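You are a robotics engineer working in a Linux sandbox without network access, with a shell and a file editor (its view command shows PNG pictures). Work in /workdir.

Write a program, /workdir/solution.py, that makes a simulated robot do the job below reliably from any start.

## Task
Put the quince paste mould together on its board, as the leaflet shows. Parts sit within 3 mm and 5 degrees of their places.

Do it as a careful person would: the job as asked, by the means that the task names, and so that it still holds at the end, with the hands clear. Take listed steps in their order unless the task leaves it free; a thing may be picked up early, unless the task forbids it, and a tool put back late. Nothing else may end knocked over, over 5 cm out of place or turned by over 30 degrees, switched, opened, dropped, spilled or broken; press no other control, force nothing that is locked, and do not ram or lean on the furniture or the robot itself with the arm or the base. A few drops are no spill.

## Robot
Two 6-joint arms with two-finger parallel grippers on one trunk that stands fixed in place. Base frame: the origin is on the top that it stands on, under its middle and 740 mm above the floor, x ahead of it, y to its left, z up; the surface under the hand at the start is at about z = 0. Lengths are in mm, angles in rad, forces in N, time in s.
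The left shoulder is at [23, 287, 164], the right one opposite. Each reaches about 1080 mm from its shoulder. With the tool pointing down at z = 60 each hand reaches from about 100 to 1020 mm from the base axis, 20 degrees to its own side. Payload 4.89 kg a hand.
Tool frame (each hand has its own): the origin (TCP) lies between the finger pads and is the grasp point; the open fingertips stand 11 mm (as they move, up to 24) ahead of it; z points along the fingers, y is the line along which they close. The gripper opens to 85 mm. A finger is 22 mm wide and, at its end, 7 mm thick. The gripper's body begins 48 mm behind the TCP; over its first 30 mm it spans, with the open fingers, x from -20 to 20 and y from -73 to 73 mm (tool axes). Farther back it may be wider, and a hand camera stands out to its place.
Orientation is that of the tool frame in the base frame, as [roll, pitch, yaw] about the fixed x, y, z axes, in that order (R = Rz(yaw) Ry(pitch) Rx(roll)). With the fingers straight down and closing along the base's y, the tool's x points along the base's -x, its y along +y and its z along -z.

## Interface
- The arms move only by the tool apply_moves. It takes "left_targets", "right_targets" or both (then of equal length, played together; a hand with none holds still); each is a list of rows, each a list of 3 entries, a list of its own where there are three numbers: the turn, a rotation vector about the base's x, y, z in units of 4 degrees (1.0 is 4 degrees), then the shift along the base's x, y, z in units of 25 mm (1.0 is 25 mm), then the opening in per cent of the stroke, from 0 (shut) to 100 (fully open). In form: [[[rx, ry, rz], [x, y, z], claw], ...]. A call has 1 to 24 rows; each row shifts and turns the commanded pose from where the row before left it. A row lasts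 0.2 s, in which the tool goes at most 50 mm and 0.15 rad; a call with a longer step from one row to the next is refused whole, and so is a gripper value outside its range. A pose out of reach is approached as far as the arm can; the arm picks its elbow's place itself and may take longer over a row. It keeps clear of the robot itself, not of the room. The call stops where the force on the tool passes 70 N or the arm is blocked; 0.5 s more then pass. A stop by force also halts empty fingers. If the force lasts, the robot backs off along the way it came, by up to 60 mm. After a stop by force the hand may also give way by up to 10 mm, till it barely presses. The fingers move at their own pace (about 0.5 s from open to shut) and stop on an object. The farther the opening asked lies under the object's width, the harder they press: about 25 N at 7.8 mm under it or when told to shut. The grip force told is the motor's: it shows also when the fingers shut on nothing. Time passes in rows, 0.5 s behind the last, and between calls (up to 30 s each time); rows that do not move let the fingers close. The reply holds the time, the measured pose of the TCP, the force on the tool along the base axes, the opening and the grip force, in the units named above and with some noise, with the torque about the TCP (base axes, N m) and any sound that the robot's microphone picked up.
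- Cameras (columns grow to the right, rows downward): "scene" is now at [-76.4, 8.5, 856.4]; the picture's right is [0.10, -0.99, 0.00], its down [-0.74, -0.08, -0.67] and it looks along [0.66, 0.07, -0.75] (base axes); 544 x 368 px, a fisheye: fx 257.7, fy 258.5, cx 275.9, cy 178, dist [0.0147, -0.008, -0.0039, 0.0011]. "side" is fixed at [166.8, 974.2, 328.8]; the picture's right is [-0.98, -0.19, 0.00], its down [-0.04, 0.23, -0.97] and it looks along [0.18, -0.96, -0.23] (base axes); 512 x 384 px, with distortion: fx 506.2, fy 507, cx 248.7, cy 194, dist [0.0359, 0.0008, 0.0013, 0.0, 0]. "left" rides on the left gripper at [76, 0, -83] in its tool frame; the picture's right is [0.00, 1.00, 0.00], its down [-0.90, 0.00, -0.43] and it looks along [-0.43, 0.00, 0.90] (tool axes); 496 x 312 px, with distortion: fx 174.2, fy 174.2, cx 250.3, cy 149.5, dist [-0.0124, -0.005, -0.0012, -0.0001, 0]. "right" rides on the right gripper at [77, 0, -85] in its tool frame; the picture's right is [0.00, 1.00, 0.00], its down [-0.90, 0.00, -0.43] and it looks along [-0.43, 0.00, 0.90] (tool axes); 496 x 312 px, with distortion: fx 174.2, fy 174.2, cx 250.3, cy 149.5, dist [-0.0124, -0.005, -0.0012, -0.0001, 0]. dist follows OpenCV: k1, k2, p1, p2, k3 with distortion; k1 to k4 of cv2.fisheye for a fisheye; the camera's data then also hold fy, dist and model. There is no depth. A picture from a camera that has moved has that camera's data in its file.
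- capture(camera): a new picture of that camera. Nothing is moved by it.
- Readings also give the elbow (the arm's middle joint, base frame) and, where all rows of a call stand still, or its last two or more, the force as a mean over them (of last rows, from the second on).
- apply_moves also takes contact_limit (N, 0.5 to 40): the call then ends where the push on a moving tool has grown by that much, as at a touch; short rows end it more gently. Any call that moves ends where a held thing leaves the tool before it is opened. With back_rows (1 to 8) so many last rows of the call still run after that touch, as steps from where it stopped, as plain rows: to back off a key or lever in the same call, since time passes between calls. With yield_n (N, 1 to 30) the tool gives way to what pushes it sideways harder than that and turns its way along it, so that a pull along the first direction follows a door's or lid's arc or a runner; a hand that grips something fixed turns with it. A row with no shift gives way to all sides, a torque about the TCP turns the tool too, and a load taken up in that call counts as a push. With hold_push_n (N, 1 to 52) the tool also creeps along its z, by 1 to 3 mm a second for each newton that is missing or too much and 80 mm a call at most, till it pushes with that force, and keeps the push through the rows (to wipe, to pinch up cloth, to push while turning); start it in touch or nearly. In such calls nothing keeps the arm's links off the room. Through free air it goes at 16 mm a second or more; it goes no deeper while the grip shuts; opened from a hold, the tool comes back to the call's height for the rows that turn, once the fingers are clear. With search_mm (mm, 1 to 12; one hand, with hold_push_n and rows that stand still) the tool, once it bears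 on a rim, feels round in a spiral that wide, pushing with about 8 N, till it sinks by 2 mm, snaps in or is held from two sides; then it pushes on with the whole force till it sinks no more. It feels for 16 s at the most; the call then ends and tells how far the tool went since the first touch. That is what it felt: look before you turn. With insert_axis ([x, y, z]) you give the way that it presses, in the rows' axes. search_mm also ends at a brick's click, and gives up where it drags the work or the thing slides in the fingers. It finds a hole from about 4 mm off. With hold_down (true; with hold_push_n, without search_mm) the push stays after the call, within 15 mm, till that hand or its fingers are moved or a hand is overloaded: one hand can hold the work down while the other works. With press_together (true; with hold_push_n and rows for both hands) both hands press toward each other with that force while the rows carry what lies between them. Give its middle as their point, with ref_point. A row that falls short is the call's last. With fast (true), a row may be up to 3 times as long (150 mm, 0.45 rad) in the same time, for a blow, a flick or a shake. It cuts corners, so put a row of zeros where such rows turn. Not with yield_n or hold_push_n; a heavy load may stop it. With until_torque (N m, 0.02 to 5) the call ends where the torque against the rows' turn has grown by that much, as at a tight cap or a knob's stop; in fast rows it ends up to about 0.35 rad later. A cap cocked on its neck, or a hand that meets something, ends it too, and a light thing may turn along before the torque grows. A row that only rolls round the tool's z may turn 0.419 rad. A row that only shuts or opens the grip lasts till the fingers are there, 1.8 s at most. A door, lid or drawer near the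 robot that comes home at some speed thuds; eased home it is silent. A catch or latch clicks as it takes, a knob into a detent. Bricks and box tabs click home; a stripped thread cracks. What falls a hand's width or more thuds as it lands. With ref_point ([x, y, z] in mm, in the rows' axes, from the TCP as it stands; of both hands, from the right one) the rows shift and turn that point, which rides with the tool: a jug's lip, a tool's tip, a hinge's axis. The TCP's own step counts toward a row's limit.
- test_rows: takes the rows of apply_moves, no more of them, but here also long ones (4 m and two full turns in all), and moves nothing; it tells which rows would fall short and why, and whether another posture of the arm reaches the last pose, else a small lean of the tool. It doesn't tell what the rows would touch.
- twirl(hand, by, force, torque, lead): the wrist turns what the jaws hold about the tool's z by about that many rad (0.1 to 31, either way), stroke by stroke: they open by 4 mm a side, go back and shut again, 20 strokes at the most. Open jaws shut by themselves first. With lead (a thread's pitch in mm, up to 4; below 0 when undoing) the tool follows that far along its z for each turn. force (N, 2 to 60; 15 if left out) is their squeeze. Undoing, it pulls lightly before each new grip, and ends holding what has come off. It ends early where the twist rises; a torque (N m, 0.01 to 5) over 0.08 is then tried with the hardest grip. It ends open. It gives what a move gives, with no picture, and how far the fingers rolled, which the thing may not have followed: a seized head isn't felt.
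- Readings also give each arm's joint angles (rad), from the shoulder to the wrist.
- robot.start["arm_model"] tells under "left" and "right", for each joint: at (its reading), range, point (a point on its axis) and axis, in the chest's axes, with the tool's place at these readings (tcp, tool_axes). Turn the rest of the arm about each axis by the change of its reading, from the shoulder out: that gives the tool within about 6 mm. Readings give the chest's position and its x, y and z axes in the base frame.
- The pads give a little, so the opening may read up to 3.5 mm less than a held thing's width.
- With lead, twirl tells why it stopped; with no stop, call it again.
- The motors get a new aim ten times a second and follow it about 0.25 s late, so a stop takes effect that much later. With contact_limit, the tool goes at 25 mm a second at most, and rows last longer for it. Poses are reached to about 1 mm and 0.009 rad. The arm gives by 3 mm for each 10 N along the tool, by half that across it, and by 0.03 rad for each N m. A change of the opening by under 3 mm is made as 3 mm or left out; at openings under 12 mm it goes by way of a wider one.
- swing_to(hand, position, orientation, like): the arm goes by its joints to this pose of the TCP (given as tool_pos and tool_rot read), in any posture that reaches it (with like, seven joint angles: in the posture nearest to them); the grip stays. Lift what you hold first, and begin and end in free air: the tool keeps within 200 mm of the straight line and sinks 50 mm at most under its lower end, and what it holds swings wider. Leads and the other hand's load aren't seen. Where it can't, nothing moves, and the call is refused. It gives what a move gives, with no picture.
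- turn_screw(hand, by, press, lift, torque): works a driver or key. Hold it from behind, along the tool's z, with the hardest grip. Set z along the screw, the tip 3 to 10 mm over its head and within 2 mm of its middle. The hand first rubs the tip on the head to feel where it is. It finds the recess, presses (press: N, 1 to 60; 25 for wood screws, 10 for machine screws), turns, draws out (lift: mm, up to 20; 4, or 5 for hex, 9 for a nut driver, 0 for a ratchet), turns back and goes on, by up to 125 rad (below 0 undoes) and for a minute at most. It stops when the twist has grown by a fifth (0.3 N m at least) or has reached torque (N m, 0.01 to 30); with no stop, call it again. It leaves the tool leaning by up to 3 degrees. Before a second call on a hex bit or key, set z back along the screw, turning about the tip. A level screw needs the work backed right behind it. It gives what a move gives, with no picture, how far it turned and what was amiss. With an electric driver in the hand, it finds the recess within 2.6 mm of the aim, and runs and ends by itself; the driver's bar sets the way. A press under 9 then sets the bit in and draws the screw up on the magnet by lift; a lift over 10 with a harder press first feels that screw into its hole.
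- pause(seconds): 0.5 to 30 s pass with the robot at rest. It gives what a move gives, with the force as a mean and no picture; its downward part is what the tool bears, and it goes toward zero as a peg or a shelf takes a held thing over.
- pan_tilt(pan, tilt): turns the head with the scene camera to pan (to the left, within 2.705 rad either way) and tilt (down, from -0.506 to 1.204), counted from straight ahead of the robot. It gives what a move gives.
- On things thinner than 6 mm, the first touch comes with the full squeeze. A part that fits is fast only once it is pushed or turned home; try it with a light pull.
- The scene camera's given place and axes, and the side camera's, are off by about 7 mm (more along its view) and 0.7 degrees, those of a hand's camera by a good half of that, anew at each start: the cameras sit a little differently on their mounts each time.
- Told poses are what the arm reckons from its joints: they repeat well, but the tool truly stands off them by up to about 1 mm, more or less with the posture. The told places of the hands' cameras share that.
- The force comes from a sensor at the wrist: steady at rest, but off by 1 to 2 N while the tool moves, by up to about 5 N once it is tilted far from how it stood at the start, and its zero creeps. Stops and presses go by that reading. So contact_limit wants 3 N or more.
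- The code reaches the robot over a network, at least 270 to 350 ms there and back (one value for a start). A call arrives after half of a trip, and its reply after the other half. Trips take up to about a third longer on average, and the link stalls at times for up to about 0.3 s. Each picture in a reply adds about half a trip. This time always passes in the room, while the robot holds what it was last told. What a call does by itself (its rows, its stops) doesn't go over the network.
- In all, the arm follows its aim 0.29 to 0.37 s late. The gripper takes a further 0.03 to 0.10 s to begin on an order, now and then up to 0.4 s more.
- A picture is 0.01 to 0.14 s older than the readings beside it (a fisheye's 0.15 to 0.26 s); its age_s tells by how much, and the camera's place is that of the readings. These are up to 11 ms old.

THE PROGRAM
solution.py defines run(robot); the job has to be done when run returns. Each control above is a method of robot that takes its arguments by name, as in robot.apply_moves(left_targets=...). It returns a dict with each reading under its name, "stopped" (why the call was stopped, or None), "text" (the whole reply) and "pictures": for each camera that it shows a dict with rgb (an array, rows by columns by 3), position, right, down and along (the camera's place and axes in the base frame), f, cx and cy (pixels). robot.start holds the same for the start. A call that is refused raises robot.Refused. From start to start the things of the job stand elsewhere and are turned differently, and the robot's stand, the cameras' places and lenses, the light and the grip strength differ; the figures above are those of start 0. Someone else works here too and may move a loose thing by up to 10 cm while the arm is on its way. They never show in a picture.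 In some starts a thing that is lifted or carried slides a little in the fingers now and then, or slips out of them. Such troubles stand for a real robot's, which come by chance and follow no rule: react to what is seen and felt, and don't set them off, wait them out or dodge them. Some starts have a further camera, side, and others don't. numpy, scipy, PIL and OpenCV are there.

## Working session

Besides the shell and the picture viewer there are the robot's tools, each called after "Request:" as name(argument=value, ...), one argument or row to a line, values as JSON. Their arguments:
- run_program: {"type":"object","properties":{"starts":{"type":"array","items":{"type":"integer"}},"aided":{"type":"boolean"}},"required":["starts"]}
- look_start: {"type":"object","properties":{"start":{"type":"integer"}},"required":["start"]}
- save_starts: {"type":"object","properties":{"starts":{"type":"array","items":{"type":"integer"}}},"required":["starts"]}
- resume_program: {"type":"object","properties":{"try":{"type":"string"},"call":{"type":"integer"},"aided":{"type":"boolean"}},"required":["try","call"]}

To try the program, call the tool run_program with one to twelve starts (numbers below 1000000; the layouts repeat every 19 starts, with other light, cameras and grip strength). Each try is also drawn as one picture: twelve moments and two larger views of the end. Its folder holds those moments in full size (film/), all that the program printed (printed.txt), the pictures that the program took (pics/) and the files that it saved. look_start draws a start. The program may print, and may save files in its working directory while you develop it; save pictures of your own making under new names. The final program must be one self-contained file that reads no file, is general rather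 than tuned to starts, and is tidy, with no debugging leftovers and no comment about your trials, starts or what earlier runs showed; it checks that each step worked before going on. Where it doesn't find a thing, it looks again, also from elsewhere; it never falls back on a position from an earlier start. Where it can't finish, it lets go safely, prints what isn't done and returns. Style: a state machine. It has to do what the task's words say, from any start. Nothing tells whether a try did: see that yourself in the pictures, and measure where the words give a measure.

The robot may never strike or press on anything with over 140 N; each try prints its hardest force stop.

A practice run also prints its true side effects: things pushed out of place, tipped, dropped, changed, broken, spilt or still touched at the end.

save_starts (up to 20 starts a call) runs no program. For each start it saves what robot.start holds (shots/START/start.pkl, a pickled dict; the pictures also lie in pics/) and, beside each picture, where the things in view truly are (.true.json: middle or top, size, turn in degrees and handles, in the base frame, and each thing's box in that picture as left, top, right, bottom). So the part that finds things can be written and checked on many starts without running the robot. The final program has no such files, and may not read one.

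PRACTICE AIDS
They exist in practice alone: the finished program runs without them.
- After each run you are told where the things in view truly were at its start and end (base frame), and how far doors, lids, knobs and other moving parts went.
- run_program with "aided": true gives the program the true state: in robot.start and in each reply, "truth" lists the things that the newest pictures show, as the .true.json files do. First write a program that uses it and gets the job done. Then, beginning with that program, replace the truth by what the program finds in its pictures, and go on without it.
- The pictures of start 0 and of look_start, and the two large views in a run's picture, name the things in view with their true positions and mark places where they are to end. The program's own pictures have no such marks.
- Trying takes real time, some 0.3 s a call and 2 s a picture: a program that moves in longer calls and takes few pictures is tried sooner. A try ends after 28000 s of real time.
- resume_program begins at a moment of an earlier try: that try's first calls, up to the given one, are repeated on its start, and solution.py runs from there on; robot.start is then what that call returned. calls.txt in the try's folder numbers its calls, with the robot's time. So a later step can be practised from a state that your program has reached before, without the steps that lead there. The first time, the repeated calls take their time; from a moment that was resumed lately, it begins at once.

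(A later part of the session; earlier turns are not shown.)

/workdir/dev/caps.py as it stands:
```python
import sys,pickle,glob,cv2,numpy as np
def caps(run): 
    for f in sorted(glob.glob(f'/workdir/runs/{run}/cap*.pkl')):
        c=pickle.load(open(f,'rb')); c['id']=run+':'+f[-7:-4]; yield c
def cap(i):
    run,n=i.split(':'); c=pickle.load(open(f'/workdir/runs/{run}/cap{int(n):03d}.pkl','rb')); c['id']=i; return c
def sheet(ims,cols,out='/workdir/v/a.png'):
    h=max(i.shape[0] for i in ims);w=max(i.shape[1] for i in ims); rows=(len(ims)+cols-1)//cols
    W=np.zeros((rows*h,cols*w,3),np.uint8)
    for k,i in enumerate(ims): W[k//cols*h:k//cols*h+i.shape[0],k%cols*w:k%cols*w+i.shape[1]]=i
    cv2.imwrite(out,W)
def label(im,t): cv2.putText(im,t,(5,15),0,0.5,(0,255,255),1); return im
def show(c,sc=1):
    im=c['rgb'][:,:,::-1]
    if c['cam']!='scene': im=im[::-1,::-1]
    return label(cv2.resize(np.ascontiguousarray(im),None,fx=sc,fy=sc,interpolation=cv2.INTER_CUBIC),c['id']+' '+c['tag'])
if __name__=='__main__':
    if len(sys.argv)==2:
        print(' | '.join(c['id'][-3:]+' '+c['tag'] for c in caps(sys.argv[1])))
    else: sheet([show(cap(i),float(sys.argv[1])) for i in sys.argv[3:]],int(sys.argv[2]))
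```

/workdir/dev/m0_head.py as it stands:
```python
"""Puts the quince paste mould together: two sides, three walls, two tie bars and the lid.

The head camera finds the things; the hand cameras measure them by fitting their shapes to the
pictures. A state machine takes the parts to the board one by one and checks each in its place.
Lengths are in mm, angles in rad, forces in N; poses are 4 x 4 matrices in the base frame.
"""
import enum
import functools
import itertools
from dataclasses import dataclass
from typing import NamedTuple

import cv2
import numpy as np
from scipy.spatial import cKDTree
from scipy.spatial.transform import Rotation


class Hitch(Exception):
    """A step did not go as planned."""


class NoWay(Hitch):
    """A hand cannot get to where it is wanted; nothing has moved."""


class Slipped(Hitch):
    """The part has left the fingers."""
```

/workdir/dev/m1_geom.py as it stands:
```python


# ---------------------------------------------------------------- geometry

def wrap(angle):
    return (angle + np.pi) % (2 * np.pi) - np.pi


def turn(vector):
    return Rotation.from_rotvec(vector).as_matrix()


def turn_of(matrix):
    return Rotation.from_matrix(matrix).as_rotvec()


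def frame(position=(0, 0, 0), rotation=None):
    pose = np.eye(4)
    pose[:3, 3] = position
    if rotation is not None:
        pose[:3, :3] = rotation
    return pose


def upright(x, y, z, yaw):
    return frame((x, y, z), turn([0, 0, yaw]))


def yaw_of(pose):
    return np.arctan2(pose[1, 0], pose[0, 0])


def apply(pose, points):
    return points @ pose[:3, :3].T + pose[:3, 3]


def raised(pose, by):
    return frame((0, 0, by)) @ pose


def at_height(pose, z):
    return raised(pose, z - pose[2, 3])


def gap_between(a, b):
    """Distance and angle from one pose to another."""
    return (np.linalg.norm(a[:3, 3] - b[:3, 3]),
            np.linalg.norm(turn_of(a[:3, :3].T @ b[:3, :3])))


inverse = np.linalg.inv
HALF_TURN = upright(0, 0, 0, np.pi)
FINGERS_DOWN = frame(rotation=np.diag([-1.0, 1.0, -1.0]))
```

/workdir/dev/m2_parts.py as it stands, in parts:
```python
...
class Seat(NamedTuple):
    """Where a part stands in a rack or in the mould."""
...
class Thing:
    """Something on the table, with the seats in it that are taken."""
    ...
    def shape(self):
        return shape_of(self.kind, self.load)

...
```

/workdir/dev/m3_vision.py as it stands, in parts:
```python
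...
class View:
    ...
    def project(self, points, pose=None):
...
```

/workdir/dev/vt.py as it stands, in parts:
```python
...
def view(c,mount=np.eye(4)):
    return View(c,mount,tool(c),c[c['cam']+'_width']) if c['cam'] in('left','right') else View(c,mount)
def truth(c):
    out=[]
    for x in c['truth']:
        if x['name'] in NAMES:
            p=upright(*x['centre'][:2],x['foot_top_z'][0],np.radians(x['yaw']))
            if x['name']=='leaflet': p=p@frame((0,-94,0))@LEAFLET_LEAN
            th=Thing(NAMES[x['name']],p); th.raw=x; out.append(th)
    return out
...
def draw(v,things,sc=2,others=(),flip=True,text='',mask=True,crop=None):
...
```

```bash
cd /workdir; wc -l dev/m*.py; grep -v "  cap " runs/018_start40/log.txt | cut -c1-200 | head -120
```

```text
   28 dev/m0_head.py
   53 dev/m1_geom.py
  150 dev/m2_parts.py
  357 dev/m3_vision.py
  164 dev/m4_arm.py
  162 dev/m5_plan.py
  537 dev/m6_job.py
   19 dev/meas.py
   16 dev/mont.py
   13 dev/mounts.py
 1499 total
0 SURVEY
18   leaflet n=1 v=1 c=0.74 e=0.75 m=4140 x=366 at [579.4 -91.4 132.6] d [-5.9 12.4  7.2 -0.  -0.3  0.5] 
18   board n=1 v=1 c=0.89 e=0.89 m=4075 x=478 at [316.4   2.7  17. ] d [ 0.7 -1.2  0.   0.   0.  -0. ] 
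18   long_rack n=1 v=1 c=0.77 e=0.87 m=2786 x=455 at [346.3 327.8  41. ] d [ 1.  -3.1  0.   0.   0.   0.3] 
18   lid n=1 v=1 c=0.69 e=0.93 m=1011 x=158 at [600.4 273.2  19. ] d [-3.9  1.3 -0.   0.   0.  -1.9] err [4.4 3.2 0. ] tilt 0
18   short_rack n=1 v=1 c=0.77 e=0.83 m=1427 x=274 at [ 195.6 -241.5   36.5] d [-1.9  2.8  0.   0.   0.  -1.5] 
18   bar n=1 v=1 c=0.58 e=0.90 m=490 x=94 at [419.2 -46.6  21. ] d [ 1.   0.2  0.   0.   0.  -2.5] err [2.2 2.4 0. ] tilt 0
18   bar n=1 v=1 c=0.54 e=0.89 m=466 x=92 at [ 295.9 -294.1   21. ] d [ 1.3  1.2  0.   0.   0.  -0.6] err [0.9 0.9 0. ] tilt 0
18 CHOOSE
18   plan left 2.0 top True w 12.0 [  0.    0.   60.4 180.    0.    0. ] tilt 0 lean 0
30   board n=1 v=1 c=0.95 e=0.88 m=13168 x=847 at [311.1   0.6  17. ] d [-2.1  5.3  0.   0.   0.  -0. ] 
30   board n=1 v=1 c=0.95 e=0.88 m=13172 x=847 at [311.1   0.6  17. ] d [-2.1  5.3  0.   0.   0.  -0. ] 
56   leaflet n=1 v=6 c=0.72 e=0.99 m=72077 x=889 at [579.5 -92.  132.6] d [-0.9  4.8  2.8  0.  -0.   0.1] 
56   leaflet n=1 v=6 c=0.72 e=0.99 m=72076 x=889 at [579.5 -92.  132.6] d [-0.9  4.8  2.8  0.  -0.   0.1] 
56   long_rack n=1 v=6 c=0.75 e=0.86 m=16577 x=1968 at [343.2 323.7  41. ] d [2.  2.3 0.  0.  0.  0.5] 
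56   long_rack n=1 v=6 c=0.75 e=0.86 m=16579 x=1968 at [343.2 323.7  41. ] d [2.  2.2 0.  0.  0.  0.5] 
56   bar n=1 v=6 c=0.82 e=0.96 m=11638 x=950 at [417.  -49.3  21. ] d [ 0.5  3.1  0.   0.   0.  -0.8] err [-0.  -0.3  0. ] tilt 0
56   bar n=1 v=6 c=0.82 e=0.96 m=11638 x=950 at [417.  -49.3  21. ] d [ 0.5  3.1 -0.   0.   0.  -0.8] err [-0.  -0.3  0. ] tilt 0
56   bar n=1 v=6 c=0.72 e=0.96 m=5346 x=637 at [ 294.6 -295.6   21. ] d [ 1.9 -3.7  0.   0.   0.   0.1] err [-0.4 -0.6  0. ] tilt 0
56   bar n=1 v=6 c=0.72 e=0.96 m=5346 x=637 at [ 294.6 -295.6   21. ] d [ 1.9 -3.7  0.   0.   0.   0.1] err [-0.4 -0.6  0. ] tilt 0
56   mount left [-3.4  1.  -1.  -0.1  0.3  0.1] board [309.7  -0.6   0.    0.    0.   90.1]
56 CHOOSE
56   plan left 1.9 top True w 12.0 [  0.    0.   60.4 180.    0.    0. ] tilt 0 lean 0
56 INSPECT
71   side n=1 v=2 c=0.75 e=0.91 m=6616 x=511 at [312.1 323.   47.2] d [ 0.4 -0.8  0.2  0.2 -0.2 -0.2] err [ 0.1 -1.   0.2] tilt 0
71   plan left 1.9 top True w 12.0 [  0.    0.   60.4 180.    0.    0. ] tilt 0 lean 0
71 PICK
77   side n=1 v=1 c=0.83 e=0.92 m=4476 x=320 at [311.7 322.8  47.4] d [ 0.1  0.4  0.2 -0.  -0.5  0. ] err [-0.3 -1.2  0.4] tilt 0
77   side n=1 v=3 c=0.79 e=0.91 m=11042 x=814 at [312.  322.9  46.9] d [-0.1 -0.5 -0.4 -0.3  0.2  0. ] err [ 0.  -1.1 -0.1] tilt 0
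86 INSERT
92   side n=1 v=1 c=0.73 e=0.79 m=4636 x=118 at [268.6  -0.3  83.1] d [-0.3  0.3  0.1 -0.   0.  -0. ] err [-0.4 -1.3 -0.9] tilt 0
92   side n=5 v=1 c=0.73 e=0.76 m=4530 x=120 at [268.7  -0.3  80.8] d [-0.3  0.2  0.7 -0.   0.   0.1] err [-0.3 -1.3 -3.2] tilt 0
92   board n=1 v=1 c=0.91 e=0.89 m=20503 x=349 at [309.3  -0.6  17. ] d [ 0.   0.4  0.   0.   0.  -0.1] 
98   move {'hold_push_n': 10, 'insert_axis': [0, 0, -1]} None [268.5  -0.7  79.3] [-2.6, 3.3, 13.7] 12.0 
98   lowered side True [-0.3 -0.  -1.1] slid -0.1
102 CHECK
108   board n=1 v=2 c=0.89 e=0.89 m=23700 x=991 at [309.2  -0.4  17. ] d [ 0.1  0.1  0.   0.   0.  -0. ] 
108   side n=1 v=2 c=0.77 e=0.91 m=7401 x=408 at [267.9  -0.4  54.8] d [ 0.1 -0.4 -0.2 -0.3 -0.2  0.1] err [-0.1 -0.4 -0.2] tilt 0
108 CHOOSE
108   plan left 2.0 top True w 12.0 [  0.    0.   60.4   0.  180.    0. ] tilt 0 lean 0
108 INSPECT
120   leaflet n=1 v=2 c=0.71 e=0.93 m=9238 x=338 at [579.8 -94.4 132.6] d [ 2.5  0.1  0.  -0.  -0.   0. ] 
120   leaflet n=1 v=2 c=0.71 e=0.93 m=9238 x=338 at [579.8 -94.4 132.6] d [ 2.5  0.1  0.  -0.  -0.   0. ] 
120   lid n=1 v=2 c=0.90 e=0.73 m=8452 x=568 at [596.8 268.5  19. ] d [-0.5  3.   0.   0.   0.   0.7] err [ 0.8 -1.5  0. ] tilt 0
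120   lid n=1 v=2 c=0.90 e=0.73 m=8461 x=568 at [596.8 268.5  19. ] d [-0.5  3.1  0.   0.   0.   0.7] err [ 0.8 -1.5  0. ] tilt 0
120   side n=1 v=2 c=0.77 e=0.92 m=6720 x=494 at [376.  324.7  47.3] d [-0.1  0.7  0.3 -0.1  0.2 -0.2] err [ 0.  -1.3  0.3] tilt 0
120   plan left 2.0 top True w 12.0 [  0.    0.   60.4   0.  180.    0. ] tilt 0 lean 0
120 PICK
126   side n=1 v=1 c=0.79 e=0.91 m=4663 x=455 at [374.6 324.3  47.1] d [ 0.1 -2.4 -0.1 -1.6  0.4 -0. ] err [-1.4 -1.7  0.1] tilt 0
126   side n=1 v=3 c=0.78 e=0.91 m=10920 x=802 at [375.9 324.4  46.9] d [ 0.   2.3 -0.2  1.7 -0.1  0.1] err [-0.1 -1.6 -0.1] tilt 0
136 INSERT
141   side n=1 v=1 c=0.80 e=0.81 m=5116 x=117 at [350.7  -0.5  82.6] d [ 0.7 -0.3 -0.4 -0.  -0.1  0. ] err [-0.3 -1.5 -0.4] tilt 0
141   side n=5 v=1 c=0.80 e=0.80 m=5050 x=122 at [350.7  -0.5  81. ] d [ 0.6 -0.3  0.9 -0.   0.   0.1] err [-0.3 -1.5 -2. ] tilt 0
141   board n=1 v=1 c=0.94 e=0.86 m=27660 x=408 at [309.7  -0.9  45. ] d [-0.5 -0.5  0.   0.   0.   0.1] 
147   move {'hold_push_n': 10, 'insert_axis': [0, 0, -1]} None [351.   -0.5  80.6] [-2.2, 2.4, 10.5] 12.0 
147   lowered side True [ 0.2 -0.4 -0.3] slid 0.4
151 CHECK
158   board n=1 v=2 c=0.89 e=0.83 m=27138 x=1418 at [309.6  -0.7  45. ] d [ 0.2  0.1  0.   0.   0.  -0.1] 
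158   side n=1 v=2 c=0.75 e=0.81 m=6942 x=411 at [350.8  -0.3  54.8] d [-0.6 -0.6 -0.2 -0.5  0.4  0.3] err [-0.2 -0.3 -0.2] tilt 0
158 CHOOSE
158   plan left 1.5 top True w 7.6 [  0.    0.   54.4 180.    0.    0. ] tilt 0 lean 0
158 INSPECT
168   leaflet n=1 v=2 c=0.65 e=0.95 m=5353 x=177 at [581.  -92.6 132.6] d [-1.8  1.2  0.7  0.   0.1 -0.1] 
168   leaflet n=1 v=2 c=0.65 e=0.95 m=5353 x=177 at [581.  -92.6 132.6] d [-1.8  1.2  0.7 -0.   0.1 -0.1] 
168   short_rack n=1 v=2 c=0.84 e=0.85 m=11116 x=999 at [ 195.5 -243.4   36.5] d [ 5.2 -0.1  0.   0.   0.   0.3] 
168   short_rack n=1 v=2 c=0.85 e=0.86 m=11136 x=999 at [ 195.5 -243.4   36.5] d [ 5.2 -0.2  0.   0.   0.   0.3] 
168   wall n=1 v=2 c=0.50 e=0.83 m=560 x=143 at [ 191.9 -193.6   42.1] d [ 0.1 -0.5 -0.4 -0.8 -0.3  0.2] err [-0.1  0.4 -0.9] tilt 0
168   plan left 1.5 top True w 7.6 [  0.    0.   54.4 180.    0.    0. ] tilt 0 lean 0
168 PICK
177   wall n=1 v=1 c=0.54 e=0.76 m=446 x=120 at [ 192.5 -194.    41.7] d [ 0.7 -0.3 -0.4  0.2 -0.3  0.3] err [ 0.5  0.  -1.3] tilt 0
177   wall n=1 v=3 c=0.55 e=0.81 m=1044 x=291 at [ 192.  -193.8   40.8] d [-0.3  0.1 -0.9 -0.2 -0.3 -0.2] err [ 0.   0.2 -2.2] tilt 0
187 INSERT
192   wall n=1 v=1 c=0.68 e=0.77 m=406 x=82 at [310.6  -2.1 135.1] d [-0.9  1.5  0.7  0.   0.1  0.1] err [-0.4 -1.1 -0.9] tilt 1
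192   wall n=5 v=1 c=0.67 e=0.63 m=320 x=80 at [310.5  -1.9 131.5] d [-0.7  1.3  0.1  0.   0.   0.1] err [-0.5 -0.9 -4.5] tilt 1
192   board n=1 v=1 c=0.86 e=0.93 m=25236 x=983 at [309.9  -0.8  45. ] d [-0.1 -0.2  0.   0.   0.   0.1] 
200   move {'hold_push_n': 10, 'insert_axis': [0, 0, -1]} None [308.5  -0.1  81.1] [-1.2, 2.0, 12.0] 8.1 
200   lowered wall True [ 0.6  0.6 -0.6] slid -0.7
204 CHECK
211   board n=1 v=2 c=0.91 e=0.93 m=39069 x=2434 at [309.7  -0.7  45. ] d [0.1 0.1 0.  0.  0.  0. ] 
211   wall n=1 v=2 c=0.79 e=0.90 m=627 x=98 at [310.8  -1.2  56.7] d [-1.1  0.5 -1.8 -0.1  0.  -0.1] err [ 1.8 -1.2 -2.3] tilt 0
211 CHOOSE
211   plan left 2.2 top True w 7.6 [  0.    0.   54.4 180.    0.    0. ] tilt 0 lean 0
211 INSPECT
222   leaflet n=1 v=2 c=0.61 e=0.97 m=12336 x=344 at [579.3 -92.1 132.6] d [-0.5 -1.5 -0.8  0.  -0.1  0.1] 
222   leaflet n=1 v=2 c=0.61 e=0.97 m=12336 x=344 at [579.3 -92.1 132.6] d [-0.5 -1.5 -0.8 -0.  -0.1  0.1] 
222   wall n=1 v=2 c=0.64 e=0.91 m=713 x=151 at [ 196.  -244.2   40.4] d [ 0.6 -0.9 -2.1  0.  -0.3  0.4] err [ 0.  -1.2 -2.6] tilt 0
222   plan left 2.2 top True w 7.6 [  0.    0.   54.4 180.    0.    0. ] tilt 0 lean 0
222 PICK
227   wall n=1 v=1 c=0.62 e=0.82 m=533 x=120 at [ 196.1 -244.2   41.3] d [ 0.1  0.3  0.9  0.4 -0.1  0.1] err [ 0.1 -1.2 -1.7] tilt 0
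227   wall n=1 v=3 c=0.64 e=0.89 m=1197 x=258 at [ 196.  -244.1   40.5] d [ 0.1  0.  -0.9  0.  -0.3  0. ] err [ 0.  -1.1 -2.5] tilt 0
237 INSERT
243   wall n=1 v=1 c=0.73 e=0.78 m=427 x=82 at [309.8  77.6 136. ] d [-0.3  1.1  1.1  0.   0.1  0.1] err [-0.2 -1.4 -1. ] tilt 1
243   wall n=5 v=1 c=0.72 e=0.67 m=359 x=77 at [309.5  77.7 132. ] d [-0.   1.   0.2  0.1  0.   0.2] err [-0.5 -1.3 -5. ] tilt 1
243   board n=1 v=1 c=0.87 e=0.87 m=24818 x=1024 at [309.6  -0.5  45. ] d [0.2 0.1 0.  0.  0.  0. ] 
251   move {'hold_push_n': 10, 'insert_axis': [0, 0, -1]} None [309.5  80.3  80.2] [-3.0, 1.5, 13.2] 8.1 
251   lowered wall True [-0.5  0.2 -1.1] slid -1.1
254 CHECK
262   board n=1 v=2 c=0.91 e=0.81 m=37630 x=2521 at [309.7  -0.7  45. ] d [-0.2 -0.   0.   0.   0.  -0. ] 
262   wall n=1 v=2 c=0.77 e=0.90 m=635 x=98 at [310.7  79.1  57.1] d [-1.2  0.2 -1.4 -0.   0.1  0.1] err [ 0.7 -0.9 -1.9] tilt 0
262 CHOOSE
262   plan left 3.0 top True w 7.6 [  0.    0.   54.4 180.    0.    0. ] tilt 0 lean 0
262 INSPECT
273   wall n=1 v=2 c=0.70 e=0.90 m=761 x=158 at [ 199.1 -294.5   42.1] d [ 0.1 -0.9 -0.3  0.6 -0.1 -0.2] err [ 0.1 -0.5 -0.9] tilt 0
273   plan left 3.0 top True w 7.6 [  0.    0.   54.4 180.    0.    0. ] tilt 0 lean 0
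273 PICK
278   wall n=1 v=1 c=0.77 e=0.88 m=698 x=150 at [ 198.8 -295.3   42.3] d [-0.3 -0.7  0.2  0.1 -0.1  0. ] err [-0.2 -1.3 -0.7] tilt 0
278   wall n=1 v=3 c=0.77 e=0.91 m=1458 x=314 at [ 199.3 -295.    41.7] d [ 0.6  0.2 -0.6  0.1 -0.2 -0.1] err [ 0.3 -1.  -1.3] tilt 0
288 INSERT
293   wall n=1 v=1 c=0.65 e=0.57 m=308 x=81 at [310.5 -81.8 135.2] d [-0.6  1.   0.4  0.   0.1  0. ] err [ 0.5 -0.8 -0.8] tilt 0
293   wall n=5 v=1 c=0.65 e=0.41 m=226 x=77 at [310.7 -81.5 131.8] d [-0.7  0.8 -0.   0.  -0.   0. ] err [ 0.7 -0.5 -4.2] tilt 0
293   board n=1 v=1 c=0.90 e=0.87 m=25464 x=1025 at [309.8  -1.   45. ] d [-0.4 -0.1  0.   0.   0.  -0.1] 
301   move {'hold_push_n': 10, 'insert_axis': [0, 0, -1]} None [309.5 -80.1  81.5] [-1.2, 2.4, 12.3] 8.1 
301   lowered wall True [-0.4 -0.1 -0.6] slid -0.4
305 CHECK
312   board n=1 v=2 c=0.91 e=0.87 m=38451 x=2522 at [309.7  -1.1  45. ] d [-0.1  0.   0.   0.   0.   0.1] 
312   wall n=1 v=2 c=0.82 e=0.91 m=675 x=107 at [311.  -81.1  56.8] d [-1.  -0.  -1.7 -0.  -0.1 -0.2] err [ 2.  -1.1 -2.2] tilt 0
312 CHOOSE
312   plan left 0.8 top True w 13.8 [  0.    0.   44.4 180.    0.    0. ] tilt 0 lean 0
312 INSPECT
331   short_rack n=1 v=2 c=0.61 e=0.80 m=783 x=108 at [ 196.4 -244.8   13. ] d [ 0.8 -1.5  0.   0.   0.   0.6] 
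```

```bash
cd /workdir/dev; python3 caps.py 018_start40 | cut -c1-900; cat >> vt.py <<'E'
def rview(c): return view(c,c['mount'][c['cam']]) if c['cam']!='scene' else view(c)
def rthings(c): return [Thing(k,p,tuple(Seat(*x) for x in l)) for k,p,l,_ in c['things']]
def rpart(c): return [i for i,t in enumerate(c['things']) if t[3]]
def rtable(c): a,b=c['table']; return np.mgrid[a[0]:b[0]+1:10,a[1]:b[1]+1:10,0:1].reshape(3,-1).T
def zoom(v,th,others,half=45,sc=6,things=None):
    x,y=v.project(th.middle).astype(int); x=np.clip(x,half,v.rgb.shape[1]-half); y=np.clip(y,half,v.rgb.shape[0]-half)
    return draw(v,things or [th],sc,others,crop=(x-half,y-half,x+half,y+half))
E
cat > t11.py <<'E'
from vt import *
ims=[]
for c in caps('018_start40'):
    if c['tag'] in('check wall',) or (c['tag'] in('inspect wall','pick wall') and len(ims)<3):
        v=rview(c); ts=rthings(c); tr=nearest=[t for t in truth(c) if t.kind=='wall']
        p=ts[rpart(c)[0]] if rpart(c) else None
        if p is None: continue
        o=[t for t in ts if t is not p]
        ims.append(zoom(v,p,o,40,7))
sheet(ims[:8],4)
print([t.raw for t in truth(c) if t.kind=='wall'])
E
python3 t11.py
```

```text
000 survey side | 001 choose side | 002 choose side | 003 choose side | 004 choose side | 005 choose side | 006 choose side | 007 inspect side | 008 inspect side | 009 pick side | 010 insert side | 011 check side | 012 check side | 013 inspect side | 014 inspect side | 015 pick side | 016 insert side | 017 check side | 018 check side | 019 inspect wall | 020 inspect wall | 021 pick wall | 022 insert wall | 023 check wall | 024 check wall | 025 inspect wall | 026 inspect wall | 027 pick wall | 028 insert wall | 029 check wall | 030 check wall | 031 inspect wall | 032 inspect wall | 033 pick wall | 034 insert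 wall | 035 check wall | 036 check wall | 037 inspect bar | 038 inspect bar | 039 pick bar | 040 insert bar | 041 check bar | 042 check bar | 043 choose bar | 044 choose bar | 045 choose bar | 046 choose bar | 047 choose bar | 048 choose bar | 049 inspect bar | 050 inspect bar | 051 pi
[{'name': 'cross wall', 'centre': [309.0, 0.0, 59.0], 'size': [80.0, 8.0, 61.0], 'yaw': 0.0, 'tilt': 0, 'foot_top_z': [28.0, 89.0]}, {'name': 'cross wall', 'centre': [310.0, 80.0, 59.0], 'size': [80.0, 8.0, 61.0], 'yaw': 0.0, 'tilt': 0, 'foot_top_z': [28.0, 89.0]}, {'name': 'cross wall', 'centre': [309.0, -80.0, 59.0], 'size': [80.0, 8.0, 61.0], 'yaw': 0.0, 'tilt': 0, 'foot_top_z': [28.0, 89.0]}]
```

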